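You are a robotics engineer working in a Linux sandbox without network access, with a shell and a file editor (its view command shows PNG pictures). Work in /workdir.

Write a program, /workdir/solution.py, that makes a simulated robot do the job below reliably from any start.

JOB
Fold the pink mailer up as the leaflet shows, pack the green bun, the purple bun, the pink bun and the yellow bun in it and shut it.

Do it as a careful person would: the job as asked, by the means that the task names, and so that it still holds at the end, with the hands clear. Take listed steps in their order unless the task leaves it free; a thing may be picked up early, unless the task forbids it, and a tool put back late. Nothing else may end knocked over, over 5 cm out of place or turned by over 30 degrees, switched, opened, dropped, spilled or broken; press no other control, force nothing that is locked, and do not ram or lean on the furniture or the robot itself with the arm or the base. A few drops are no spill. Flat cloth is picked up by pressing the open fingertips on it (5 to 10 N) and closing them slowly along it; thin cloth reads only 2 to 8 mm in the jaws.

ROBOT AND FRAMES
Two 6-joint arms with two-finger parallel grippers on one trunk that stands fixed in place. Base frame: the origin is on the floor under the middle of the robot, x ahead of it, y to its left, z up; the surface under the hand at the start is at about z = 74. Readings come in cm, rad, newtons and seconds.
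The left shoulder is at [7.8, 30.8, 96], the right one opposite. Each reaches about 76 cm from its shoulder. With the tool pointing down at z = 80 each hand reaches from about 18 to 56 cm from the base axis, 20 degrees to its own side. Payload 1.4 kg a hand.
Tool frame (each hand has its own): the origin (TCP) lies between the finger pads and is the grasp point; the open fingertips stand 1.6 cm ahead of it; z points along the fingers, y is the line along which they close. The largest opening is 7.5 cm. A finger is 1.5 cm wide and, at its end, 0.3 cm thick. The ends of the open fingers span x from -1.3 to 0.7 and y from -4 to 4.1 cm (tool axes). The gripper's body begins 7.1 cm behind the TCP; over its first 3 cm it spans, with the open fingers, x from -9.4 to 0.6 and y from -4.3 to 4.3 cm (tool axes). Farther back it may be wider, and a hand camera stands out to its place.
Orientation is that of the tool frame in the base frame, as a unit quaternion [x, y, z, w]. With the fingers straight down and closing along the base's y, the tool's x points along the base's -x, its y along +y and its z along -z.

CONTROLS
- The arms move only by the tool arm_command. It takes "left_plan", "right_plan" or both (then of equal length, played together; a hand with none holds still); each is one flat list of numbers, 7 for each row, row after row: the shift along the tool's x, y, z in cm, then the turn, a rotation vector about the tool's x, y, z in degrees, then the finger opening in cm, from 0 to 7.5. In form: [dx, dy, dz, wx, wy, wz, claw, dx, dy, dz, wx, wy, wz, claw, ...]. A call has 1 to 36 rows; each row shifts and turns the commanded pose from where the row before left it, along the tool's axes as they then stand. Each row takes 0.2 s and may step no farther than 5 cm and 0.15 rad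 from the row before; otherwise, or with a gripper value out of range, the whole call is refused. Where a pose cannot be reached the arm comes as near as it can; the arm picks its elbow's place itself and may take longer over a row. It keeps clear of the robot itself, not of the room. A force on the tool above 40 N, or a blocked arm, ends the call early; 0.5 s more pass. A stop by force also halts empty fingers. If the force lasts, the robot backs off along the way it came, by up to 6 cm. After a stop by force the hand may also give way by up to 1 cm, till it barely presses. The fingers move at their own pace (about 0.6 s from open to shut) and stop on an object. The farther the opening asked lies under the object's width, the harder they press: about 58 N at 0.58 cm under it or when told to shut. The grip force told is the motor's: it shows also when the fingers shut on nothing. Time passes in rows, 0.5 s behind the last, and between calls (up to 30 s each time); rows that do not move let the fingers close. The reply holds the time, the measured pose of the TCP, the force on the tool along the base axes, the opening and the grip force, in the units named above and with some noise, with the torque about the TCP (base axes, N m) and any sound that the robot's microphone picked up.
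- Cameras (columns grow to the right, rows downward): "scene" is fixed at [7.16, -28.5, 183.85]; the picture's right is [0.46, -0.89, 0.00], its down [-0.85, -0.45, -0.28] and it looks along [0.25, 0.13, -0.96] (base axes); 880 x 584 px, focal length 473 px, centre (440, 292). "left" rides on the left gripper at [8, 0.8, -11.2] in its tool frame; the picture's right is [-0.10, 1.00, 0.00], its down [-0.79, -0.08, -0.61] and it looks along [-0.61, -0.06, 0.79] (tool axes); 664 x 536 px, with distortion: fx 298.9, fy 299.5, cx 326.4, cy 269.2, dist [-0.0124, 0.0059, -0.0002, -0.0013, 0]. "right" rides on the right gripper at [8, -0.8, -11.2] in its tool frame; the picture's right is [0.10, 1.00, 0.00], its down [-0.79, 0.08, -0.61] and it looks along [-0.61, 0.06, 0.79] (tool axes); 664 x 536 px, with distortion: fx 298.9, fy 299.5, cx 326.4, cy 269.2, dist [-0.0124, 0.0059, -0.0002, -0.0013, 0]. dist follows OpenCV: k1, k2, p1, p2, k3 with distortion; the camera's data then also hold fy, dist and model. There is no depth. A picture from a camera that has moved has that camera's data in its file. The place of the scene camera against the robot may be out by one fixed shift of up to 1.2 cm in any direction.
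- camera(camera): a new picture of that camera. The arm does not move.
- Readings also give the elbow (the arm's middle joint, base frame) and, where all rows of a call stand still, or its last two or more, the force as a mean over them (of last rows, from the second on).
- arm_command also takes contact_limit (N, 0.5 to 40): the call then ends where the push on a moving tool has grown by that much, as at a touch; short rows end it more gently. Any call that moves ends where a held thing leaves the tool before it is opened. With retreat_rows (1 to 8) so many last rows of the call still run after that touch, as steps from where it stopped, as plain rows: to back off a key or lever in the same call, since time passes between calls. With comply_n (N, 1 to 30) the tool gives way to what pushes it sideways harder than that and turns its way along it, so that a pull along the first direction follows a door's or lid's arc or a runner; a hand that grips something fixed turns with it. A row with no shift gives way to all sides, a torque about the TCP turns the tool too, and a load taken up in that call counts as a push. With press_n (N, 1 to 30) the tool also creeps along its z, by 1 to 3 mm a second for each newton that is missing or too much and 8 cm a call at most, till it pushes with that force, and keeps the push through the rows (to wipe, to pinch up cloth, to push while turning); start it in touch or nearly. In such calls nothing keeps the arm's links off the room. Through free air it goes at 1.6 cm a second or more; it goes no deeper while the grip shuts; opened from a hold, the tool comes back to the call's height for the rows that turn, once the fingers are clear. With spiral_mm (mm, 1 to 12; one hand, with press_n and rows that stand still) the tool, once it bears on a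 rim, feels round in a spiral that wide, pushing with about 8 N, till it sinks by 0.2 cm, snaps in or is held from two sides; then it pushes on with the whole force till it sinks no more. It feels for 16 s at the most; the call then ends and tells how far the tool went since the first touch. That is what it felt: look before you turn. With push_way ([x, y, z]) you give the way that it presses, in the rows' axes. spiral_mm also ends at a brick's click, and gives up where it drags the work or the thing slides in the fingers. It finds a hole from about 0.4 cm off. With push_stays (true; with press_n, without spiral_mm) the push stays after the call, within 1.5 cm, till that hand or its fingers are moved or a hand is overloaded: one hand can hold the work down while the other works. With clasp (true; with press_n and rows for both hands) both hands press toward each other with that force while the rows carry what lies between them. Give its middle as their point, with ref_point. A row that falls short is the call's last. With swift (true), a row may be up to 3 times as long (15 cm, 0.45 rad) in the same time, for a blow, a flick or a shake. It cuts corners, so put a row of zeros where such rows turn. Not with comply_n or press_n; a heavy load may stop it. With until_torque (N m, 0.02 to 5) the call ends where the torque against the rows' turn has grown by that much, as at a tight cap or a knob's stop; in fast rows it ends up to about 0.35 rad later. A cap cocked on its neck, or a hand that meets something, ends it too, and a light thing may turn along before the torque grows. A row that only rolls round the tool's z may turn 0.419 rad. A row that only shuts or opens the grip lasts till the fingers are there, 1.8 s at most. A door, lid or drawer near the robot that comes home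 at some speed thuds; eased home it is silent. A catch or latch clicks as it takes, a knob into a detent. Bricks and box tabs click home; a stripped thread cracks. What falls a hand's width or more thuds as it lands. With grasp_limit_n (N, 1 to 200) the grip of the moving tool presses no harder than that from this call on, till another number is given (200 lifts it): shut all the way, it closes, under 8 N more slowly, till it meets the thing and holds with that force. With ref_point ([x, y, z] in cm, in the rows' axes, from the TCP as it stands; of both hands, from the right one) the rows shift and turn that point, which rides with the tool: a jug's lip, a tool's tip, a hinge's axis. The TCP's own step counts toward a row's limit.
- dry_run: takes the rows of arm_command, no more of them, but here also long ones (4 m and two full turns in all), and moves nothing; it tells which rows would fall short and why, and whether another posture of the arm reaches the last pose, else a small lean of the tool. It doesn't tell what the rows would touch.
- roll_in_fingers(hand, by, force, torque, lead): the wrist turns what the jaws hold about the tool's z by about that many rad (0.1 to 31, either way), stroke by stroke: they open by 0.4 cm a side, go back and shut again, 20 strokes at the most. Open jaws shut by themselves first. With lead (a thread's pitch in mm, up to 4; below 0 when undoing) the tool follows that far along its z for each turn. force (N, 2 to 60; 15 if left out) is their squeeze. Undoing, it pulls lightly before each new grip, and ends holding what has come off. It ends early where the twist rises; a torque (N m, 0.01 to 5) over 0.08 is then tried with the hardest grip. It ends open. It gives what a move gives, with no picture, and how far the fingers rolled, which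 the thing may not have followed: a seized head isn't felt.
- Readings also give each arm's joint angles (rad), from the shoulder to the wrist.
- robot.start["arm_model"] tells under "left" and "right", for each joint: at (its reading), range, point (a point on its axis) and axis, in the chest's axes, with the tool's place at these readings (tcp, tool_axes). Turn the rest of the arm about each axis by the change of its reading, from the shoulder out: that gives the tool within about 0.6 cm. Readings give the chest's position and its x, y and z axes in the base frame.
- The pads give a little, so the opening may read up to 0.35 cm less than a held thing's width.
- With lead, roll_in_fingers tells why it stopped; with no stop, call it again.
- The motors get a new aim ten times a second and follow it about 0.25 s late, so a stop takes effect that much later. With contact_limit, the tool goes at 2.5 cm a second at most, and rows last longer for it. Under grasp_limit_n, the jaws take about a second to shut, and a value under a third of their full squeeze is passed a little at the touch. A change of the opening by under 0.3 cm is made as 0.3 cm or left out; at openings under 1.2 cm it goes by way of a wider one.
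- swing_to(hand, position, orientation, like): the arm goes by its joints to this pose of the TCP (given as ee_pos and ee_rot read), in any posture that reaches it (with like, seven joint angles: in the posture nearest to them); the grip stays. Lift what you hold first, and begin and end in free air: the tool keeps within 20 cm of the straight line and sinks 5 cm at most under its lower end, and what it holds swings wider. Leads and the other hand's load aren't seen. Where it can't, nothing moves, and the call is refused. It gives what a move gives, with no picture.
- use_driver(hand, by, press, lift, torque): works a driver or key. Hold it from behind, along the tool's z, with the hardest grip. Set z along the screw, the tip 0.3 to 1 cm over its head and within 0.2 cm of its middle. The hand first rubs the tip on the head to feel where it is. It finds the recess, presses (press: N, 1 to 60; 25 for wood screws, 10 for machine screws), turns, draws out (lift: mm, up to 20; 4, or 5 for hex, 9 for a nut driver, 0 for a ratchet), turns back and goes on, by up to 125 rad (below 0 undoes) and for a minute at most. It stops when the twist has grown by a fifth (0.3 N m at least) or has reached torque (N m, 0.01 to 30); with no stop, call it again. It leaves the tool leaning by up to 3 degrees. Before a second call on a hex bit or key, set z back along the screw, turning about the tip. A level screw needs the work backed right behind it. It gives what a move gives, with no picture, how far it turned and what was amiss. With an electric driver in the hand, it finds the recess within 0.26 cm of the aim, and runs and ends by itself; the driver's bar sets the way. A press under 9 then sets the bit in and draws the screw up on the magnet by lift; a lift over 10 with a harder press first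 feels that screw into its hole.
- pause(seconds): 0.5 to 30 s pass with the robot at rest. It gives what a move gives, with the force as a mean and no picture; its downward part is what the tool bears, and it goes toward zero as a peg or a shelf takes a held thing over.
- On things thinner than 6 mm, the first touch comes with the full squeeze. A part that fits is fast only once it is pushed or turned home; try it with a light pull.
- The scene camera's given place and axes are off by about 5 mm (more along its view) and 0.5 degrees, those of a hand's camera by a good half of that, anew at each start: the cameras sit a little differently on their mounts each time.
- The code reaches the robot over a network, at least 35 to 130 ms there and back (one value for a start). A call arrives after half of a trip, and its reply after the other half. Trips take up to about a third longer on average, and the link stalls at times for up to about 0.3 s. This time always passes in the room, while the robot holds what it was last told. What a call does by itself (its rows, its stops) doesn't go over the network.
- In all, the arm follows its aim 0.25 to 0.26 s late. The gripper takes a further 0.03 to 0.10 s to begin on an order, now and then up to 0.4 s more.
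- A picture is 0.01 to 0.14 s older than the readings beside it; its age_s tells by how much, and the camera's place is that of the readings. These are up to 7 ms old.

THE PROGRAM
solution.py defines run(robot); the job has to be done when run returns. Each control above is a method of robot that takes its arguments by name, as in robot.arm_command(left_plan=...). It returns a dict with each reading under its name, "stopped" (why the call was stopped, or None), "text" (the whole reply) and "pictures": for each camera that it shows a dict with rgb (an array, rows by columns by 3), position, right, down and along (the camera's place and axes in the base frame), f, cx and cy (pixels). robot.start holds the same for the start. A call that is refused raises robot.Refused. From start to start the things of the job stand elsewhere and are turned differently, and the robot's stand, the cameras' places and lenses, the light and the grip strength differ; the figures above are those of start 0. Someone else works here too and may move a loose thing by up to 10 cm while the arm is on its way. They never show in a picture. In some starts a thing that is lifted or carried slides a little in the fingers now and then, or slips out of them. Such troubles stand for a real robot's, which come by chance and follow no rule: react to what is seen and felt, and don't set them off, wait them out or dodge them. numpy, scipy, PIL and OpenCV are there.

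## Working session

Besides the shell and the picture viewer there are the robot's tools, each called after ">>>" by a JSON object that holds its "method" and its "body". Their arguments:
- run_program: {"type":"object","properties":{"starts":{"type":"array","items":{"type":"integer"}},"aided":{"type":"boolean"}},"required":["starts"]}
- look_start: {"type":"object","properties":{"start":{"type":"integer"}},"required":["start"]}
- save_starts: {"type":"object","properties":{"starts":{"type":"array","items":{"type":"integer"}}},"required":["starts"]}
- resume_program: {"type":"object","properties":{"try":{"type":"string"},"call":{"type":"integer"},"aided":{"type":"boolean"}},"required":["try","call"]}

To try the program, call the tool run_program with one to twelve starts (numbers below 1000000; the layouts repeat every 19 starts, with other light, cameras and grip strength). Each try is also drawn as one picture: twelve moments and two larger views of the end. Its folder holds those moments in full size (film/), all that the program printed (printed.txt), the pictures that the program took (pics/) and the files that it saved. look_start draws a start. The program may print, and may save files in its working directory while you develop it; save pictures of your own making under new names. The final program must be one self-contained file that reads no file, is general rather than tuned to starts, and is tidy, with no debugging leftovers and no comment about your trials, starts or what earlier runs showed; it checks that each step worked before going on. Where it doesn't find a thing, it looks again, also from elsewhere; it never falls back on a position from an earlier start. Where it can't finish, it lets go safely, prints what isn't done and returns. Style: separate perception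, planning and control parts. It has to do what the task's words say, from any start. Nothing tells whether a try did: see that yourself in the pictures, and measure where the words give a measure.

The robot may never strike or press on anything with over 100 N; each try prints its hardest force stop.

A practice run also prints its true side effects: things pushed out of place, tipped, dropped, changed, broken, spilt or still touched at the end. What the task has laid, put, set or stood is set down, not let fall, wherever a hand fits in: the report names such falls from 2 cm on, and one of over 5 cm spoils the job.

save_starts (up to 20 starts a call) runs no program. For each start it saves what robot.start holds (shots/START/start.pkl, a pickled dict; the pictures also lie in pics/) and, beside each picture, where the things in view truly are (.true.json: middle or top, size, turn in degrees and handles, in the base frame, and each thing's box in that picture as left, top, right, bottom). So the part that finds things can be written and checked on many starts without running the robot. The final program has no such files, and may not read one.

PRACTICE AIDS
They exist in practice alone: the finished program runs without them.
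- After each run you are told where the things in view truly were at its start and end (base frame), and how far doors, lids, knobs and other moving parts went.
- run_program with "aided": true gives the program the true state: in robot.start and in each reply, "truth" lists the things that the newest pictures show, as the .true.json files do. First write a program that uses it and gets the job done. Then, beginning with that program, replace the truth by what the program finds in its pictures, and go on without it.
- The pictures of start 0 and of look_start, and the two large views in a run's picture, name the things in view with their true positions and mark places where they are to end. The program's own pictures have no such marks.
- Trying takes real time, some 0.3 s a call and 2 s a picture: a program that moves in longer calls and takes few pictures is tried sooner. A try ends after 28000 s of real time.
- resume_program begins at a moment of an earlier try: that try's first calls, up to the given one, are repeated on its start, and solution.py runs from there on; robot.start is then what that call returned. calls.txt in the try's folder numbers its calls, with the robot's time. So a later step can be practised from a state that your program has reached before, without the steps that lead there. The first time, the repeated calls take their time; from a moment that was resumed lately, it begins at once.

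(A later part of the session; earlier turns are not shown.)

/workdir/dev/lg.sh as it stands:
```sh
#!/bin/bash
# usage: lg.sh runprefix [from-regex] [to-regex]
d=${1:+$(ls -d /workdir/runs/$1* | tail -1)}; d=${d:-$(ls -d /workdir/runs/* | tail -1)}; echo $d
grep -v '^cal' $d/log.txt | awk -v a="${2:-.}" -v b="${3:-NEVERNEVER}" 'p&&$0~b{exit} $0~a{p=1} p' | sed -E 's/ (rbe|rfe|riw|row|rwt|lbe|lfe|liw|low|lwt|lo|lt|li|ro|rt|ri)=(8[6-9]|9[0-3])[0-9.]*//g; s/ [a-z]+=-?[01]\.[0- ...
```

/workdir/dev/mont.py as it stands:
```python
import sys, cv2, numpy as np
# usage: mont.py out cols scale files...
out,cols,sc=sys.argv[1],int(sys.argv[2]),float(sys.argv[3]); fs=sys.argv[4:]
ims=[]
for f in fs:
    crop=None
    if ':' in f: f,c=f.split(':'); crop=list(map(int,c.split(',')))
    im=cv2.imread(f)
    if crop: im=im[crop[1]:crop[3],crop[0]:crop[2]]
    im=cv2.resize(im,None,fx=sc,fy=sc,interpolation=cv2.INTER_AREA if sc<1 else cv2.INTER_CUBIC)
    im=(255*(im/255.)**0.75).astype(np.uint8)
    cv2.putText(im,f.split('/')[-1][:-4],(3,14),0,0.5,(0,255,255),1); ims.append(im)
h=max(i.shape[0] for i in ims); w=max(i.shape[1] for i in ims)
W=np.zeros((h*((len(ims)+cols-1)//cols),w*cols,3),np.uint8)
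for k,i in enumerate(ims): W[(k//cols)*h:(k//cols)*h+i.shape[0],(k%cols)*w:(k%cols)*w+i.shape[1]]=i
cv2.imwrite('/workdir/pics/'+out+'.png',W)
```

```bash
cd /workdir/dev; cat src/80_job.py src/50_hands.py src/40_control.py
```

```text
class Job(Packer, Shutter, EndFolder):
    TRIES = 10

    def prepare(self):
        self.survey()
        self.calibrate()

    def steps(self):
        """What is to be done, the method that does it with its arguments, and the scans that tell how it stands after a setback."""
        def scans(*names):
            return [scan_of(name, 0, 104, 4) for name in names]

        ears = ["%s %s ear" % (side, wall) for side in HANDS for wall in ("back", "front")]
        yield "find the mailer", self.prepare, (), None
        yield "clear the table", self.clear_table, (), []
        yield "raise the front and back walls", self.raise_walls, (), scans("back", "front", *ears)
        for ear in ears:
            yield "fold the %s in" % ear, self.fold_ear, ear.split()[:2], scans(ear, "back", "front")
        for side in HANDS[::-1]:
            yield "raise the %s end" % side, self.raise_end, [side], scans(side + " outer")
        for side in HANDS[::-1]:
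            yield "lock the %s end" % side, self.lock_end, [side], [scan_of_end(side)] + scans("back", "front") * (side == "right")
        for colour in BUN_ORDER:
            yield "pack the %s bun" % colour, self.pack, [colour], []
        for side in HANDS[::-1]:
            yield "fold the %s wing" % side, self.fold_wing, [side], scans(side + " wing")
        yield "fold the tuck", self.fold_tuck, ["left"], scans("tuck")
        yield "shut the lid", self.shut_lid, ["left"], scans("lid", "tuck")

    def hands_off(self):
        """Set down or let go of whatever the hands hold, and draw them back a little."""
        for hand in HANDS:
            if self.holds_bun(hand):
                self.put_aside(hand)
            elif hand not in self.idle:
                self.loads.pop(hand, None)
                width = self.rig.width(hand)
                self.let_go(hand, width + 1.5 * (width > 0.08))

    def recover(self, scans):
        """Take the hands out of the way and find out how things stand."""
        self.hands_off()
        if scans is not None:
            self.mailer = self.mailer.folded({"base": 0})
            self.observe(["scene", *self.idle], scans)
            for hand in HANDS:
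                self.stand_by(hand)
            self.observe(CAMERAS, scans)

    def persist(self, what, method, arguments, scans):
        for attempt in range(self.TRIES):
            try:
                note("##", what, attempt)  # DEV
                if attempt:
                    self.recover(scans)
                method(*arguments)
                save(self, what.replace("the ", "").replace(" ", "_"))  # DEV
                return
            except (Setback, self.rig.robot.Refused) as setback:
                trace()  # DEV
                print("could not %s: %s" % (what, setback))
        raise Unfinished(what)

    def finish(self):
        try:
            self.hands_off()
            for hand in HANDS:
                self.park(hand)
        except (Setback, self.rig.robot.Refused) as setback:
            print("the hands could not be parked: %s" % setback)

    def run(self, first=0):
        steps = list(self.steps())[first:]
        try:
            while steps:
                self.persist(*steps[0])
                del steps[0]
        except Unfinished:
            print("not done: " + "; ".join(step[0] for step in steps))
        if self.mailer:
            self.finish()


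# ======================================================================== the job

class Hands:
    """Looking, and moving about among the things."""

    def __init__(self, robot):
        self.rig = Rig(robot)
        self.world = World(self.rig.cal)
        self.idle, self.grips = set(HANDS), {}

    @property
    def mailer(self):
        return self.world.mailer

    @mailer.setter
    def mailer(self, mailer):
        self.world.mailer = mailer

    def unblock_scene(self, points):
        """Put each arm where it hides the fewest of these points from the scene camera."""
        eye = self.rig.robot.start["pictures"]["scene"]["position"]
        for hand in HANDS:
            self.go(hand, self.world.least_hiding(hand, eye, points), 7.5)
            self.idle.add(hand)

    def find_blank(self, cameras):
        views = [self.rig.look(camera) for camera in cameras]
        blank = search_blank(views)
        if blank is None:
            raise Setback("the mailer was not found")
        self.mailer = Mailer(blank)
        return views

    def survey(self):
        """Find the flat blank, the leaflet and the table's edge in the scene picture."""
        rig, world = self.rig, self.world
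        rig.start_afresh()
        self.find_blank(CAMERAS)
        self.unblock_scene(self.mailer.dots())
        scene, = self.find_blank(["scene"])
        rig.card_colour["scene"] = scene.card_colour()
        scene.classify(rig.card_colour["scene"])
        for _ in range(2):
            fit = Fit([scene], self.mailer, {}, place_spread=(3, 3, 5))
            self.mailer, scene.pose = fit.mailer, fit.cameras[0]
        if fit.share()[0] < 0.5:
            raise Setback("the flat mailer was not made out")
        rig.scene_pose = scene.pose
        world.leaflet = leaflet_dots(find_leaflet([scene])[0])
        world.table_edge, world.table_sides = find_table([scene])
        note("survey", pose3(self.mailer.pose), fit.share(), "leaflet", world.leaflet[[0, 432]], "edge", world.table_edge)  # DEV

    def calibrate(self):
        """Look at the flat blank from several postures to learn each arm's errors."""
        rig, blank = self.rig, self.mailer.pose
        x, y = np.clip(blank[:2, 3], (30, -14), (38, 14))
        postures = [((2, 16, 22), (0.1, -0.1), 10), ((2, 16, 10), (0.0, -0.1), 90), ((-2, 12, 8), (0.1, -0.7), 85),
                    ((9, 14, 9), (0.5, -0.4), 30), ((3, 24, 8), (-0.2, 0.1), 0), ((3, 14, 9), (-0.1, -0.5), 0),
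                    ((8, 18, 12), (0.2, 0.0), 50)]
        seen = {h: [] for h in HANDS}
        for h in HANDS:
            self.park(h)
        for (dx, dy, dz), (lean_x, lean_y), roll in postures:
            plans = {}
            for h in HANDS:
                s = SIDE[h]
                attitude = aim((lean_x, s * lean_y, -1), (-cosd(roll), s * sind(roll), 0))
                plans[h] = rig.rows(h, place((x + dx, y + s * dy, TABLE + dz), attitude), step=4, swing=8)
            rig.play(plans)
            for h in HANDS:
                view = rig.look(h)
                camera, covariance, share = fit_camera_to_blank(view, blank, len(rig.cal[h].views) < 3)
                note("cal", h, share, untwist(inverse(view.pose) @ camera))  # DEV
                if share > 0.55:
                    rig.cal[h].add(view.read, camera, covariance)
                    seen[h].append(view)
        rig.play({h: rig.rows(h, [shift(0, 0, 6) @ rig.goal(h), parked(h)], step=4) for h in HANDS})
        self.unblock_scene(self.mailer.dots())
        self.observe(["scene"])
        moved, self.mailer = untwist(inverse(blank) @ self.mailer.pose), Mailer(blank)
        note("blank moved", moved)  # DEV
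        if np.linalg.norm(moved[:2]) > 0.4 or abs(moved[5]) > 1:
            raise Setback("the mailer was moved")
        for h in HANDS:
            cal = rig.cal[h]
            if len(seen[h]) < 4:
                raise Setback("the %s camera did not make out the flat mailer" % h)
            rig.card_colour[h] = np.median([view.card_colour() for view in seen[h]], axis=0)
            tips = find_fingertips(seen[h], cal.mount())
            if tips is not None:
                cal.fingertips = (FINGERTIPS, tips)
                cal.solve()
            note("x", cal.x)  # DEV

    def other_arm(self, hand):
        other = OTHER[hand]
        return self.world.arm(other, self.rig.goal(other), self.rig.opening[other])

    def go(self, hand, pose, opening=None, load=0.0):
        """Move to a pose by a free way, with a load of this radius."""
        rig, cal = self.rig, self.rig.cal[hand]
        opening = rig.opening[hand] if opening is None else opening
        self.idle.discard(hand)
        self.make_room(hand, [pose])
        room = Room(cal, np.vstack([self.mailer.dots(), self.world.things()]), self.other_arm(hand), load)
        begin, end = cal.joints_for(rig.goal(hand)), cal.joints_for(pose)
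        begin = arm_joints(hand, rig.read(hand)) if begin is None else begin
        way = None if joint_margin(end) < 1 else room.route(begin, end, BUN if load else max(opening, rig.opening[hand]))
        if way is None:
            note("no way", hand, joint_margin(end), end is not None and room.gaps(end, opening), room.gaps(begin, opening))  # DEV
            raise Setback("no free way for the %s hand" % hand)
        rig.play({hand: rig.route_rows(hand, way, opening)}, holding=bool(load))
        rig.retrim(hand)

    def stand_by(self, hand):
        """Take the hand out of the way, to where its camera sees the mailer."""
        poses = watch_poses(hand, apply(self.mailer.pose, (0, 6 * SIDE[hand], 3)))
        self.go(hand, self.world.best_pose(hand, poses, 3.0, self.other_arm(hand))[1], 3.0)
        self.idle.add(hand)

    def park(self, hand):
        self.go(hand, parked(hand))
        self.idle.add(hand)

    def make_room(self, hand, poses, states=()):
        """Park the other hand if it stands by where this one, or the mailer, is about to pass."""
        other = OTHER[hand]
        if other in self.idle:
            balls = self.other_arm(hand)
            arms = [arm for arm in (self.world.arm(hand, pose, 7.5) for pose in poses) if arm is not None]
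            if min([gap_to_balls(*balls, *arm) - 1.5 for arm in arms] + [gap_to_balls(*balls, m.dots()[::3]) for m in states] + [9]) < 2.0:
                self.park(other)

    def observe(self, cameras, scans=()):
        """Bring the model up to date from new pictures, trying the states of each scan. In doubt, look again and search."""
        views = [self.rig.look(camera) for camera in cameras]
        flat = [name for name, angle in self.mailer.angles.items() if abs(angle) < 4 and not name.endswith(("ear", "front", "back"))]
        spreads = {name: 0.5 if name in flat else 2.0 for name in SHAPES if name not in self.mailer.locked()}
        spreads["base"] = 0.1 if "base" in flat else 4.0
        spreads.update({name: 8.0 for scan in scans for name in scan[0]})
        expected = self.mailer.folded(dict.fromkeys(flat, 0.0))
        fit = self.fit(views, expected, spreads, scans)
        if fit.share()[0] < 0.48 and "scene" not in cameras:
            views.append(self.rig.look("scene"))
            fit = self.fit(views, expected, spreads, scans)
        if fit.share()[0] < 0.55:
            fit = max(fit, self.fit(views, search_mailer(views, expected), spreads, scans), key=lambda f: f.support.sum())
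        report(self, views, fit)  # DEV
        if fit.share()[0] < 0.4:
            raise Setback("the mailer was not made out")
        self.mailer = fit.mailer
        return fit

    @staticmethod
    def fit(views, mailer, spreads, scans):
        for _ in range(2):
            for scan in scans:
                mailer = best_of_scan(views, mailer, scan)
            fit = Fit(views, mailer, spreads)
            mailer = fit.mailer
        return fit

    def hold_down(self, hand, pose, width):
        """Press the open fingertips on the flat card."""
        self.go(hand, shift(0, 0, 2.5) @ pose, width)
        higher = self.rig.touch_down(hand, pose)
        self.rig.move(hand, shift(0, 0, higher - 0.7) @ pose)
        show(self, hand, "hold %.2f" % higher)  # DEV

    def lift_off(self, hand):
        self.rig.nudge(hand, (0, 0, 3.5))

    def pinch(self, grip):
        """Shut the fingers on a flap."""
        hand = grip.hand
        self.rig.move(hand, self.rig.goal(hand), 0.0, rest=3, grasp_limit_n=200)
        show(self, hand, "pinch %.2f" % self.rig.width(hand))  # DEV
        if not 0.08 < self.rig.width(hand) < 0.7:
            raise Setback("the %s hand missed a flap" % hand)
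        self.grips[hand] = grip

    def take(self, grip, opening=3.0, back=4.0, bend=(), scans=(), cameras=()):
        """Take hold of a flap that stands free. Shutting the fingers changes the creases by `bend`."""
        def held():
            return self.mailer.folded({name: self.mailer.angles[name] + by for name, by in bend})

        hand = grip.hand
        self.go(hand, grip.pose(held()) @ shift(0, 0, -back), opening)
        self.observe([hand, *cameras], scans)
        self.rig.move(hand, [grip.pose(held()) @ shift(0, 0, -back), grip.pose(held())], step=1.5)
        self.rig.settle(hand, 0.25)
        self.pinch(grip)
        self.mailer = held()
        return grip

    def take_best(self, grips):
        """Take whichever of these holds has the most room."""
        return self.take(max(grips, key=lambda grip: self.world.held_score(grip, [self.mailer], 4.0)))

    def let_go(self, hand, opening=3.0, back=4.0):
        pose = self.rig.goal(hand)
        self.grips.pop(hand, None)
        with contextlib.suppress(FellShort):
            self.rig.play({hand: [(pose, opening)] * 2 + self.rig.rows(hand, pose @ shift(0, 0, -back), opening, step=1.5)}, holding=False)

    def lead(self, grip, states, press=0.0, pace=1.0):
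        """Lead the held flap through these states of the mailer."""
        path = [self.mailer]
        for state in states:
            change = untwist(inverse(grip.pose(path[-1])) @ grip.pose(state))
            path += between(path[-1], state, int(max(np.linalg.norm(change[:3]) / 1.5, np.linalg.norm(change[3:]) / 5) / pace) + 1)
        poses = [shift(0, 0, -press) @ grip.pose(m) for m in path[1:]]
        self.make_room(grip.hand, poses[::-2], path[::-2])
        self.rig.move(grip.hand, poses)
        self.mailer = path[-1]
        show(self, grip.hand, "led w %.2f" % self.rig.width(grip.hand))  # DEV
        if self.rig.width(grip.hand) < 0.08:
            raise Setback("a flap slipped from the %s hand" % grip.hand)

    def carry(self, grip, wish, score):
        """Slide the mailer, with its creases at rest, to the best place near the wished one, or else near where it is."""
        rig, hand, here = self.rig, grip.hand, self.mailer.pose
        wish = wish or (here[0, 3], -SIDE[hand] * here[1, 3], -SIDE[hand] * yaw_of(here))
        stand = self.world.best_stand(hand, wish, lambda pose: score(self.mailer.moved(pose)))
        held = inverse(rig.at(hand)) @ here
        self.lead(grip, [self.mailer.moved(stand)], press=-0.1)
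        there = rig.at(hand) @ held
        self.mailer = self.mailer.moved(on_table(*there[:2, 3], yaw_of(there)))

    def steady(self, hand, *how):
        """Hold the mailer by its front wall, with the other hand out of the way."""
        grip = wall_grip(hand, *how)
        if hand in self.grips and np.allclose(self.grips[hand].local, grip.local):
            return self.grips[hand]
        self.release_all()
        return self.take(grip, 2.6, 4.5)

    def present(self, grip, poses, wish=None, folds=({},), staying=True, own_poses=lambda mailer: [], meanwhile=None):
        """Bring the mailer to where the other hand reaches `poses(mailer)` well, and hold it down or leave it there.

        The hand that carries it is also to reach `own_poses(mailer)`, and is at `meanwhile(mailer)` while the other works.
        """
        world, meanwhile = self.world, grip.pose if staying else meanwhile

        def score(m):
            held = grip.pose(m)
            own = [held, held @ shift(0, 0, -5)] + own_poses(m)
            return min(world.stand_score(m), *(world.reach_score(grip.hand, m.folded(f), own) for f in folds),
                       world.reach_score(OTHER[grip.hand], m, poses(m), meanwhile and world.arm(grip.hand, meanwhile(m), 0.0)))

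        if not self.mailer.locked():
            self.lead(grip, [self.mailer.folded({"front": 88})])
        self.carry(grip, wish, score)
        if staying:
            self.lead(grip, [self.mailer], press=0.3)
        else:
            self.release_all()
            self.observe(CAMERAS)

    def release_all(self):
        for grip in list(self.grips.values()):
            self.lead(grip, [self.mailer])
            self.let_go(grip.hand, 2.2, 4.5)
            self.stand_by(grip.hand)

    def expect(self, crease, least):
        if self.mailer.angles[crease] < least:
            raise Setback("the crease of the %s stands at only %.0f degrees" % (crease, self.mailer.angles[crease]))


# ======================================================================== control

class Rig:
    """Both arms, driven by true poses in the base frame."""
    ROWS_PER_CALL = 36

    def __init__(self, robot):
        self.robot = robot
        self.state = robot.start
        self.aim = {h: self.read(h) for h in HANDS}
        self.opening = {h: float(min(7.5, self.width(h))) for h in HANDS}
        self.mounts = {h: inverse(self.read(h)) @ View(h, robot.start["pictures"][h]).told for h in HANDS}
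        self.cal, self.clicks = {}, 0
        self.start_afresh()

    def start_afresh(self):
        """Forget all that was learnt about the arms and the cameras."""
        self.cal.update({h: Calibration(h, self.mounts[h]) for h in HANDS})
        self.trim = {h: np.zeros(3) for h in HANDS}
        self.card_colour, self.scene_pose = {}, None

    def read(self, hand):
        pose = shift(*self.state[hand + "_ee_pos"])
        pose[:3, :3] = Rotation.from_quat(self.state[hand + "_ee_rot"]).as_matrix()
        return pose

    def at(self, hand):
        """Where the tool truly is."""
        return self.cal[hand].true(self.read(hand))

    def goal(self, hand):
        """Where the tool is meant to be: its aim, less the trim that makes up for the soft joints."""
        return shift(*-self.trim[hand]) @ self.cal[hand].true(self.aim[hand])

    def lag(self, hand):
        """How far the tool is held off its goal."""
        return self.at(hand)[:3, 3] - self.goal(hand)[:3, 3]

    def force(self, hand):
        return np.array(self.state.get(hand + "_mean force", self.state[hand + "_ft_force"]), float)

    def width(self, hand):
        return float(self.state[hand + "_width"])

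    def look(self, camera):
        view = View(camera, self.robot.camera(camera=camera)["pictures"][camera])
        if camera in HANDS:
            cal = self.cal[camera]
            view.read = view.told @ inverse(cal.nominal_mount)
            view.pose = cal.true(view.read) @ cal.mount()
        elif self.scene_pose is not None:
            view.pose = self.scene_pose
        if camera in self.card_colour:
            view.classify(self.card_colour[camera])
        return view

    def rows(self, hand, poses, opening=None, step=3.0, swing=7.0, rest=0):
        """Rows (pose, opening) through the given poses, at most `step` cm and `swing` degrees each."""
        opening = self.opening[hand] if opening is None else opening
        last, rows = self.goal(hand), []
        for pose in [poses] if isinstance(poses, np.ndarray) else poses:
            change = untwist(inverse(last) @ pose)
            count = max(1, int(np.ceil(max(np.linalg.norm(change[:3]) / step, np.linalg.norm(change[3:]) / swing) - 0.01)))
            rows += [(blend(last, pose, (i + 1) / count), opening) for i in range(count)]
            last = pose
        return rows + [(last, opening)] * rest

    def route_rows(self, hand, way, opening):
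        """Rows along a route: long ones in the open and short ones near things."""
        poses = [self.cal[hand].frames(q)[-1] for q, _ in way]
        costs = [0.0]
        for a, b, (_, gap) in zip(poses, poses[1:], way[1:]):
            change = untwist(inverse(a) @ b)
            pace = float(np.clip(0.35 + 0.25 * gap, 0.35, 1.0))
            costs.append(costs[-1] + 1e-6 + max(np.linalg.norm(change[:3]) / 4.4, np.linalg.norm(change[3:]) / 7.8) / pace)
        joints = np.array([q for q, _ in way])
        stops = np.linspace(0, costs[-1], int(costs[-1]) + 2)[1:]
        joints = np.stack([np.interp(stops, costs, column) for column in joints.T], 1)
        return self.rows(hand, [self.cal[hand].frames(q)[-1] for q in joints], opening, step=4.8, swing=8.4)

    def play(self, plans, holding=True, **options):
        """Play rows for one or both hands. A stop is a setback, but not that of a hand that isn't meant to hold."""
        count = max(len(rows) for rows in plans.values())
        left = {hand: rows + rows[-1:] * (count - len(rows)) for hand, rows in plans.items()}
        while any(left.values()):
            call, aims = {}, {}
            for hand, rows in left.items():
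                flat, last = [], self.aim[hand]
                for pose, self.opening[hand] in rows[:self.ROWS_PER_CALL]:
                    step = untwist(inverse(last) @ self.cal[hand].read_for(shift(*self.trim[hand]) @ pose))
                    step = np.round(step / max(1, np.linalg.norm(step[:3]) / 4.95, np.linalg.norm(step[3:]) / 8.55), 4)
                    flat += [*map(float, step), round(float(np.clip(self.opening[hand], 0, 7.5)), 3)]
                    last = last @ twist(step)
                call[hand + "_plan"], aims[hand] = flat, last
            self.state, played = self.robot.arm_command(**call, **options), self.ROWS_PER_CALL
            self.aim.update(aims)
            self.clicks += len(re.findall(r"^heard.*click", self.state["text"], re.M))
            for hand in HANDS:
                fell_short = hand + " hand out of reach" in self.state["text"]
                if fell_short or (self.state["stopped"] and hand in plans):
                    miss, self.aim[hand] = np.linalg.norm((self.aim[hand] - self.read(hand))[:3, 3]), self.read(hand)
                    if fell_short and miss > 2.0 and not self.state["stopped"]:
                        raise FellShort("the %s hand fell short" % hand)
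            if self.state["stopped"]:
                row = re.search(r"stopped in row (\d+).*left the tool", self.state["text"])
                if holding or not row:
                    raise Setback("the arm was stopped: %s" % self.state["stopped"])
                played = max(1, int(row.group(1)) - 1)
            left = {hand: rows[played:] for hand, rows in left.items()}

    def retrim(self, hand, axes=(0, 0, 1)):
        """In free air: from the next move on, aim off by as much as the tool now lags along these axes."""
        self.trim[hand] = np.clip(self.trim[hand] - self.lag(hand), -1.5, 1.5) * axes

    def settle(self, hand, within=0.15):
        """In free air: trim the aim till the tool is at its goal."""
        pose = self.goal(hand)
        for _ in range(3):
            if np.linalg.norm(self.lag(hand)) > within:
                self.retrim(hand, (1, 1, 1))
                self.move(hand, pose)

    def move(self, hand, poses, opening=None, step=3.0, swing=7.0, rest=0, **options):
        self.play({hand: self.rows(hand, poses, opening, step, swing, rest)}, **options)

    def nudge(self, hand, by, **options):
        self.move(hand, shift(*by) @ self.goal(hand), **options)

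    def blended(self, hand, rows, step=1.0, swing=5.0):
        """Short rows through the given ones (pose, opening), with the opening changing evenly on the way."""
        fine, (last, width) = [], (self.goal(hand), self.opening[hand])
        for pose, opening in rows:
            change = untwist(inverse(last) @ pose)
            count = int(max(np.linalg.norm(change[:3]) / step, np.linalg.norm(change[3:]) / swing, abs(opening - width) / step)) + 1
            fine += [(blend(last, pose, s), width + s * (opening - width)) for s in np.arange(1, count + 1) / count]
            last, width = pose, opening
        return fine

    def follow(self, hand, rows, step=1.0, swing=5.0):
        self.play({hand: self.blended(hand, rows, step, swing)}, holding=False)

    def wait(self, seconds):
        self.state = self.robot.pause(seconds=seconds)

    def touch_down(self, hand, pose):
        """Go down onto what is expected at this pose. Returns how much higher it was met."""
        for depth in (0.5, 0.9, 1.3):
            self.move(hand, [shift(0, 0, 0.4) @ pose, shift(0, 0, -depth) @ pose][depth > 0.5:], step=1.5, rest=1)
            if self.lag(hand)[2] > 0.25:
                return self.at(hand)[2, 3] - pose[2, 3]
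        raise Setback("the fingers met nothing to bear on")
```

```bash
cd /workdir/dev; W=260 ./lg.sh 083_start35 'lock the right end 0' 'lock the right end 2' | tail -50; ls /workdir/runs/083_start35 | tail -60; ls /workdir/runs/083_start35/pics | tail -40
```

```text
/workdir/runs/083_start35
## lock the right end 0
t446 #277 led w 0.23 r p -5.3 -9.3 5.1 e 0.05 -0.01 0.02 F -1 -3 3 | (38.1 0.7 -4) bw=69.5 fw=87.7 row=39.6
stand [39.15  0.42 -4.2 ] [39.15 -1.58  7.8 ] 1.50
t448 #278 led w 0.23 r p -5.2 -9.4 5.2 e 0.16 -0.05 0.03 F 0 0 -1 | (38.2 -1.3 7) bw=69.6 fw=87.4 row=39.5
t449 #279 led w 0.23 r p -5.3 -9.4 5.0 e 0.04 -0.11 0.30 F -1 -1 4 | (38.2 -1.3 7) bw=69.6 fw=87.8 row=39.5
t454 #281 see l 39.26 -1.57 7.3 moved [-0.08  0.08 -0.24] share 0.60/202 f=87 b=69 lo=41 ro=40 | (38.2 -1.3 7) fw=87.9 row=39.5
t458 #284 pinch 0.21 l p 9.5 15.5 11.6 e 0.00 0.07 0.01 F 1 -0 0 | (38.2 -1.3 7) fw=87.9 row=39.5
t460 #285 led w 0.21 l p 4.0 15.4 12.5 e -0.08 0.03 0.20 F 2 -0 -0 | (38.1 -1.3 8 tilt2) fw=89.7 llw=4.4 low=39.9 row=39.5
t464 #287 led w 0.21 l p 6.1 15.5 12.5 e 0.05 0.10 0.14 F -3 1 -1 | (38.2 -1.3 7 tilt1) fw=89.3 llw=2.1 low=39.9 row=39.5
t470 #290 see l 39.08 -1.33 7.5 moved [-0.15  0.26  0.25] share 0.59/270 f=91 b=80 lo=41 ro=40 | (38.1 -1.2 8) bw=79.7 fw=88.0 row=39.5
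t471 #291 led w 0.23 r p -5.2 -9.3 5.1 e 0.09 -0.04 0.05 F 1 0 -0 | (38.0 -1.1 7) bw=78.9 fw=88.0 row=39.4
stand [39  2 -3] [39.  2.  0.] 1.50
t473 #292 led w 0.23 r p -5.3 -9.5 5.2 e -0.01 -0.21 0.01 F -2 -1 1 | (37.7 2.2 0) bw=78.3 fw=87.6 row=39.4
t474 #293 led w 0.23 r p -5.3 -9.4 5.0 e 0.07 -0.08 0.28 F 1 1 9 | (37.7 2.2 0) bw=78.3 fw=87.7 row=39.4
t475 #294 led w 0.23 r p -5.2 -9.4 5.1 e 0.13 -0.14 0.14 F -2 -0 1 | (37.8 2.2 0) bw=78.1 fw=88.2 row=39.4
t479 #296 see l 38.91 1.81 -0.0 moved [ 0.02 -0.03 -0.13] share 0.64/143 f=89 b=78 lo=40 ro=40 | (37.8 2.1 0) fw=88.2 low=39.7 row=39.4
t486 #299 clamp w 0.28 l p 0.3 12.5 3.3 e 0.19 -0.05 -0.07 F 0 0 -0 | (37.8 2.1 0) fw=88.3 low=39.2 row=39.4
t488 #302 see rs 39.30 1.66 -0.8 moved [ 0.39 -0.15 -0.78] share 0.64/222 f=86 b=84 lo=41 ro=38 | (38.0 2.0 0) fw=88.0 low=39.2 row=39.4
t490 #305 see rs 39.32 1.66 -0.8 moved [ 0.03  0.   -0.01] share 0.64/218 f=85 b=85 lo=41 ro=38 | (38.0 2.0 0) fw=88.0 low=39.2 row=39.4
t492 #308 see rs 39.30 1.71 -0.7 moved [-0.02  0.05  0.09] share 0.60/212 f=85 b=91 lo=39 ro=38 | (38.0 2.0 0) fw=88.0 low=36.7 row=39.4
t494 #309 clamped w 0.22 l p -0.3 12.6 2.0 e 0.62 -0.25 0.32 F -2 0 8 | (38.0 2.0 0) fw=88.0 low=36.7 row=39.4
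== checkpoint held_right call 310 t 496.50 (38.0 2.0 0) low=36.7 row=39.4
t502 #312 see r 39.16 1.62 -0.3 moved [-0.14 -0.09  0.4 ] share 0.75/92 f=89 b=92 lo=39 ro=41 | (38.0 2.0 -1) bw=91.8 fw=88.1 low=36.7 row=39.4
  !! call 314 ['stopped in row 27 (right hand): the force on the tool passed its limit at 48 N (the readings are from after the stop); the commanded pose is now the measured one']
XX Setback('the arm was stopped: stopped in row 27 (right hand): the force on the tool passed its limit at 48 N (the readings are from after the stop); the commanded pose is now the measured one') lock_end:2406 roll_end:2353 follow:1822 play:1789
## lock the right end 1
t516 #317 see s 38.95 4.11 -1.0 moved [-0.22  2.49 -0.63] share 0.36/186 f=77 b=61 lo=37 ro=35 | (37.9 4.5 -2 tilt4) fw=86.0 lfe=108.0 low=30.0 riw=-4.1 rlw=12.8 rwt=36.8
XX Setback('the mailer was not made out') recover:2764 observe:1985
fit_262_right.jpg
fit_276_left.jpg
fit_281_left.jpg
fit_290_left.jpg
fit_296_left.jpg
fit_302_right.jpg
fit_302_scene.jpg
fit_305_right.jpg
fit_305_scene.jpg
fit_308_right.jpg
fit_308_scene.jpg
fit_312_right.jpg
fit_317_scene.jpg
fit_320_scene.jpg
fit_323_scene.jpg
fit_326_scene.jpg
fit_329_scene.jpg
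fit_332_scene.jpg
fit_335_scene.jpg
fit_338_scene.jpg
fit_341_scene.jpg
log.txt
obs_033.pkl
obs_090.pkl
obs_094.pkl
obs_107.pkl
obs_123.pkl
obs_140.pkl
obs_142.pkl
obs_151.pkl
obs_169.pkl
obs_174.pkl
obs_192.pkl
obs_197.pkl
obs_204.pkl
obs_222.pkl
obs_227.pkl
obs_245.pkl
obs_257.pkl
obs_262.pkl
obs_276.pkl
obs_281.pkl
obs_290.pkl
obs_296.pkl
obs_302.pkl
obs_305.pkl
obs_308.pkl
obs_312.pkl
obs_317.pkl
obs_320.pkl
obs_323.pkl
obs_326.pkl
obs_329.pkl
obs_332.pkl
obs_335.pkl
obs_338.pkl
obs_341.pkl
pics
printed.txt
solution.py
314_left.json
314_left.png
319_left.json
319_left.png
329_left.json
329_left.png
335_left.json
335_left.png
341_right.json
341_right.png
342_scene.json
342_scene.png
344_right.json
344_right.png
345_scene.json
345_scene.png
347_right.json
347_right.png
348_scene.json
348_scene.png
352_right.json
352_right.png
357_scene.json
357_scene.png
360_scene.json
360_scene.png
363_scene.json
363_scene.png
366_scene.json
366_scene.png
369_scene.json
369_scene.png
372_scene.json
372_scene.png
375_scene.json
375_scene.png
378_scene.json
378_scene.png
381_scene.json
381_scene.png
```

```bash
cd /workdir/dev; R=/workdir/runs/083_start35; python3 mont.py m 3 0.95 $R/fit_296_left.jpg $R/fit_308_right.jpg $R/fit_312_right.jpg $R/pics/348_scene.png:200,50,680,450 $R/pics/357_scene.png:200,50,680,450 $R/pics/360_scene.png:200,50,680,450; ls $R/film; sed -n '305,322p' $R/calls.txt | cut -c1-250; grep -n "ROLL\b" -A12 src/37_plan.py | head -90
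```

```text
00_0s.png
01_35s.png
02_62s.png
03_114s.png
04_165s.png
05_261s.png
06_330s.png
07_458s.png
08_490s.png
09_528s.png
10_544s.png
11_571s.png
305 490.3 s camera
306 492.1 s arm_command
307 492.2 s camera
308 492.4 s camera
309 494.7 s arm_command
310 496.5 s arm_command
311 502.1 s arm_command
312 502.2 s camera
313 506.7 s arm_command
314 512.6 s arm_command
315 514.4 s arm_command
316 516.2 s arm_command
317 516.3 s camera
318 520.1 s arm_command
319 521.9 s arm_command
320 522.0 s camera
321 525.8 s arm_command
322 527.5 s arm_command
308:ROLL = ((82, 40, 4.4), (84, 55, 4.4), (85, 75, 4.4), (85, 95, 4.4), (85, 110, 4.5), (85, 125, 4.7), (86, 140, 5.0), (87, 155, 5.3),
309-        (88, 162, 5.3))
310-
311-
312-def ears_pose(hand, mailer, height):
313-    """The fingers astride both ears of the hand's own end."""
314-    return mailer.pose @ place((0.15, SIDE[hand] * 12.5, height), upright(hand, 0, 35))
315-
316-
317-def seat_pose(hand, mailer, height):
318-    """The shut fingertips over the top of a rolled end wall."""
319-    return mailer.pose @ place((0, SIDE[hand] * 12.3, height), upright(hand, 0, 28), (0.65, 0, TIP))
320-
```

View /workdir/pics/m.png

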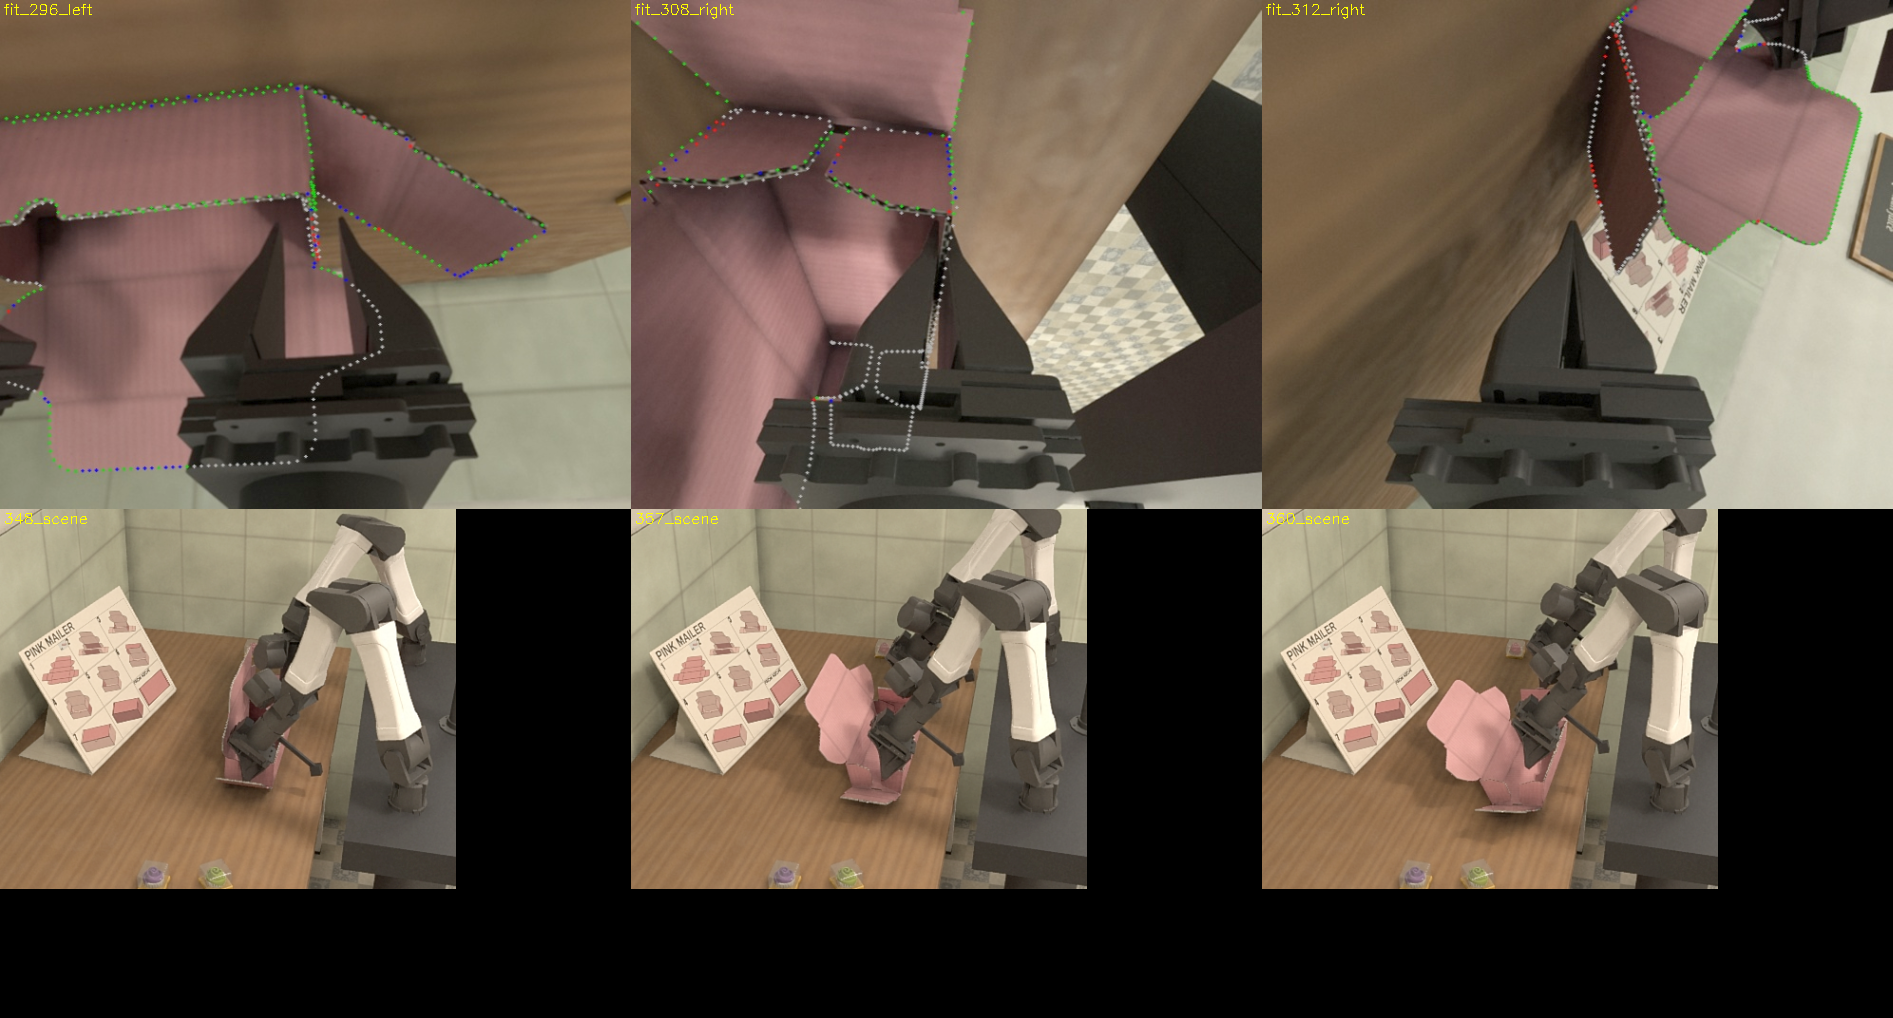

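```bash
cd /workdir/runs; for d in 077_* 083_*; do echo -n "$d: "; awk '/clamp w/{on=1} on&&/ see /{match($0,/ b=[0-9-]+/); b=substr($0,RSTART,RLENGTH); match($0,/ f=[0-9-]+/); f=substr($0,RSTART,RLENGTH); t=""; if(match($0,/bw=[0-9.]+/)) t="("substr($0,RSTART,RLENGTH)")"; printf "%s%s%s;", f,b,t} on&&/clamped/{match($0,/ p .* F [-0-9 ]+/); printf " [%s] ", substr($0,RSTART,RLENGTH)} on&&/rolled w|XX/{exit}' $d/log.txt; echo; done; sed -n 1,110p /workdir/dev/src/20_mailer.py
```

```text
077_start19:  f=86 b=83; f=84 b=87; f=82 b=88; [ p 0.0 12.1 2.0 e 0.46 -0.12 0.35 r -0.1 -0.9 0.2 F -4 1 8 ]  f=88 b=90(bw=90.0);
077_start20:  f=86 b=84; f=86 b=88; [ p 0.3 12.5 2.3 e 0.17 -0.14 0.14 r -0.1 -0.5 -0.3 F -2 -1 5 ]  f=87 b=89(bw=90.1);
077_start21:  f=88 b=83; f=88 b=87; f=89 b=89; [ p 0.0 12.2 2.0 e 0.45 -0.33 0.33 r 0.1 -0.9 -0.0 F -3 1 8 ]  f=90 b=90(bw=89.5);
077_start22:  f=89 b=80; f=90 b=85; f=90 b=87; [ p 0.3 12.5 1.9 e 0.63 -0.17 0.38 r -0.2 -1.7 0.2 F -2 -0 9 ]  f=91 b=88;
077_start23:  f=89 b=82; f=89 b=87; f=89 b=88; [ p 0.3 12.6 2.0 e 0.12 -0.18 0.17 r 0.2 -0.4 0.3 F -3 1 6 ]  f=90 b=89(bw=88.3);
077_start24:  f=86 b=84; f=83 b=89; [ p -0.1 12.4 2.2 e 0.25 -0.18 0.12 r -0.1 -0.4 -0.0 F -3 1 3 ]  f=88 b=90(bw=89.6);
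077_start25:  f=89 b=86; f=89 b=87; f=89 b=89; [ p -0.0 12.5 2.2 e 0.30 -0.23 0.24 r -0.1 -0.7 0.2 F -2 0 7 ]  f=89 b=90(bw=89.9);
077_start27:  f=89 b=81; f=85 b=87; f=84 b=87; [ p -0.2 12.3 2.0 e 0.43 -0.15 0.51 r -0.2 -0.8 0.2 F -2 0 8 ]  f=89 b=89(bw=88.2);
077_start29: 
077_start30:  f=88 b=80; f=87 b=86; f=86 b=87; [ p 0.2 12.5 1.9 e 0.37 -0.11 0.46 r -0.2 -1.5 0.2 F -2 -1 9 ]  f=90 b=88(bw=87.7);
077_start32:  f=89 b=83(bw=83.3); f=90 b=88; [ p 0.4 12.5 2.3 e 0.33 -0.16 0.43 r -0.1 -0.4 0.1 F -4 -0 10 ]  f=90 b=89(bw=88.5);
077_start33:  f=87 b=84; f=85 b=89; [ p -0.0 12.4 2.2 e -0.05 -0.15 0.18 r 0.2 -0.4 -0.0 F -3 0 7 ]  f=88 b=90(bw=89.5);
083_start26:  f=86 b=83; f=85 b=88; [ p 0.1 12.2 2.1 e 0.33 0.02 0.17 r 0.0 -0.5 0.3 F -1 0 6 ]  f=89 b=89(bw=88.8);
083_start28:  f=88 b=83; f=88 b=88; [ p 0.2 12.4 2.3 e 0.40 -0.07 0.22 r -0.2 -0.3 0.4 F -3 1 6 ]  f=90 b=89;
083_start31:  f=92 b=85; f=92 b=89; [ p 0.2 12.6 2.5 e 0.14 0.01 0.32 r -0.1 -0.4 -0.2 F -3 0 8 ]  f=91 b=90(bw=89.6);
083_start34:  f=89 b=82; f=89 b=85; f=89 b=87; [ p 0.1 12.4 1.9 e 0.34 -0.13 0.20 r -0.0 -0.5 -0.0 F -2 1 6 ]  f=89 b=88(bw=87.6);
083_start35:  f=86 b=84; f=85 b=85; f=85 b=91; [ p -0.3 12.6 2.0 e 0.62 -0.25 0.32 r -0.3 -1.1 0.1 F -2 0 8 ]  f=89 b=92(bw=91.8);
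083_start36:  f=89 b=83; f=88 b=86; f=87 b=88; [ p 0.1 12.6 2.0 e 0.10 -0.25 0.40 r -0.7 -0.8 -0.1 F -5 0 13 ]  f=89 b=90(bw=89.3);
083_start37:  f=88 b=83; f=88 b=88; [ p 0.2 12.6 2.3 e 0.46 -0.25 0.30 r -0.3 -0.9 -0.0 F -2 -1 6 ]  f=90 b=89(bw=88.8);
083_start42:  f=87 b=84; f=84 b=89; [ p 0.0 12.7 2.2 e -0.02 -0.20 0.10 r 0.0 0.1 -0.1 F -3 0 5 ]  f=88 b=89(bw=88.8);
083_start43:  f=86 b=84; f=86 b=86; f=86 b=87; f=86 b=91; [ p 0.1 12.5 1.9 e 0.13 -0.15 0.27 r -0.2 -0.6 -0.3 F -3 0 10 ]  f=89 b=91(bw=90.7);
083_start46:  f=88 b=84; f=85 b=88; [ p -0.0 12.3 2.3 e 0.24 0.01 0.20 r 0.1 0.0 0.2 F -2 1 6 ]  f=89 b=89(bw=88.7);
083_start48:  f=86 b=82; f=86 b=86; f=86 b=88; [ p -0.0 12.5 2.0 e 0.50 -0.19 0.40 r -0.3 -1.2 0.3 F -5 0 9 ]  f=89 b=89(bw=89.2);
083_start52:  f=87 b=82; f=86 b=86; f=86 b=89; [ p -0.0 12.2 1.9 e 0.42 -0.11 0.40 r -0.0 -1.0 -0.0 F -3 1 9 ]  f=89 b=90(bw=89.9);
# ======================================================================== model of the mailer
# The mailer's frame: origin on the table under the base's middle, x toward the lid, y to the left.

CARD = 0.3
HALF_DEPTH = 5.15
HALF_LENGTH = 12.84
WALL = 6.28
HALF_OUTLINE = np.array([
    (27.05, 0), (27.05, 9.23), (26.86, 10.0), (26.42, 10.63), (25.76, 11.06), (25.01, 11.25), (21.41, 11.25),
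    (21.41, 11.75), (20.74, 11.76), (18.85, 17.1), (15.9, 17.1), (14.19, 15.87), (12.77, 14.44), (11.97, 13.07),
    (11.69, 11.8), (11.44, 11.8), (11.44, 12.55), (11.23, 12.55), (11.08, 14.77), (9.64, 17.25), (5.88, 17.25),
    (5.48, 16.87), (5.47, 12.55), (5.28, 12.55), (5.3, 19.19), (4.88, 19.19), (4.88, 19.82), (4.58, 25.94),
    (1.06, 25.94), (0.85, 26.2), (-0.85, 26.2), (-1.06, 25.94), (-4.58, 25.94), (-4.88, 19.82), (-4.88, 19.19),
    (-5.3, 19.19), (-5.28, 12.55), (-5.47, 12.55), (-5.48, 16.87), (-5.88, 17.25), (-9.64, 17.25),
    (-11.08, 14.77), (-11.23, 12.55), (-11.42, 12.55), (-11.42, 1.09), (-10.95, 0.99), (-10.65, 0.76),
    (-10.43, 0.45), (-10.33, 0)])
OUTLINE = np.vstack([HALF_OUTLINE, HALF_OUTLINE[-2:0:-1] * (1, -1)])
SLOTS = [np.array([(-1.08, 11.98), (1.08, 11.98), (1.08, 12.42), (-1.08, 12.42)]) * (1, s) for s in (1, -1)]


class FlatBlank:
    """Signed distance (below 0 inside) to the outline of the flat blank."""
    DOTS, ORIGIN = 20, np.array([30.0, 40.0])

    def __init__(self):
        solid = np.zeros((80 * self.DOTS, 80 * self.DOTS), np.uint8)
        for polygon, value in [(OUTLINE, 1)] + [(slot, 0) for slot in SLOTS]:
            corners = np.round((polygon + self.ORIGIN)[:, ::-1] * self.DOTS * 16).astype(np.int32)
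            cv2.fillPoly(solid, [corners], value, shift=4)
        inside, outside = (cv2.distanceTransform(m, cv2.DIST_L2, cv2.DIST_MASK_PRECISE) for m in (solid, 1 - solid))
        self.field = np.where(solid, 1 - inside, outside) / self.DOTS

    def distance(self, points):
        cells = (np.asarray(points)[..., :2] + self.ORIGIN) * self.DOTS
        return map_coordinates(self.field, [cells[..., 0], cells[..., 1]], order=1, mode="nearest")


BLANK = FlatBlank()


def _panels():
    """Each panel's outline, and its hinge: parent, the way it lies out when flat, how far out its crease is."""
    def whole(half):
        return np.vstack([half, np.array(half)[::-1] * (1, -1)])

    rim = HALF_OUTLINE
    shapes = {"base": whole([(5.15, HALF_LENGTH), (-5.15, HALF_LENGTH)]),
              "front": whole([(-5.15, 12.5), (-11.42, 12.5), *rim[-5:-1]]),
              "back": whole([(11.43, 12.5), (5.15, 12.5)]),
              "lid": whole([(21.41, 11.7), (11.43, 11.7)]),
              "tuck": whole(rim[1:7])}
    hinges = {"front": ("base", (-1, 0), HALF_DEPTH), "back": ("base", (1, 0), HALF_DEPTH),
              "lid": ("back", (1, 0), 11.43), "tuck": ("lid", (1, 0), 21.41)}
    for side, s in SIDE.items():
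        for name, parent, far, shape in (
                ("front ear", "front", 12.5, rim[17:23] * (-1, 1)), ("back ear", "back", 12.5, rim[17:23]),
                ("wing", "lid", 11.7, rim[8:15]),
                ("outer", "base", HALF_LENGTH, [(5.3, HALF_LENGTH), (5.3, 19.14), (-5.3, 19.14), (-5.3, HALF_LENGTH)]),
                ("top", side + " outer", 19.14, [(4.88, 19.14), (4.88, 19.8), (-4.88, 19.8), (-4.88, 19.14)]),
                ("inner", side + " top", 19.8, rim[26:34])):
            shapes[side + " " + name] = np.array(shape) * (1, s)
            hinges[side + " " + name] = (parent, (0, s), far)
    return shapes, hinges


SHAPES, HINGES = _panels()


def along_rim(polygon, spacing):
    """Evenly spread points on a polygon's sides, with the direction of the side at each."""
    points, ways = [], []
    for a, b in zip(polygon, np.roll(polygon, -1, axis=0)):
        count = max(1, int(round(np.linalg.norm(b - a) / spacing)))
        points += [a + (b - a) * (i + 0.5) / count for i in range(count)]
        ways += [unit(b - a)] * count
    return np.array(points), np.array(ways)


def _dots(polygon):
    low, high = polygon.min(0), polygon.max(0)
    grid = [(x, y) for x in np.arange(low[0] + 0.6, high[0], 1.2) for y in np.arange(low[1] + 0.6, high[1], 1.2)
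            if cv2.pointPolygonTest(polygon.astype(np.float32), (x, y), False) > 0]
    flat = np.vstack([polygon, along_rim(polygon, 0.7)[0], np.reshape(grid, (-1, 2))])
    return np.c_[flat, np.full(len(flat), CARD / 2)]


DOTS = {name: _dots(polygon) for name, polygon in SHAPES.items()}
FACES = [ConvexHull(polygon).equations for polygon in SHAPES.values()]


def crease(name, angle):
    """How a panel is moved against its parent when it is folded by this angle."""
    _, (x, y), far = HINGES[name]
    centre = np.array([x * far, y * far, CARD / 2])
    m = spin(0, np.radians(y * angle)) if y else spin(1, np.radians(-x * angle))
    m[:3, 3] = centre - m[:3, :3] @ centre
    return m


def lineage(name):
    """A panel and all those by which it hangs on the base."""
    return [name] + (lineage(HINGES[name][0]) if name in HINGES else [])


class Mailer:
    """Where the mailer stands and how far each crease is folded. The base's angle is its tilt about the back crease."""

    def __init__(self, pose, angles=None):
        self.pose = pose
        self.angles = dict(dict.fromkeys(SHAPES, 0.0), **(angles or {}))
```

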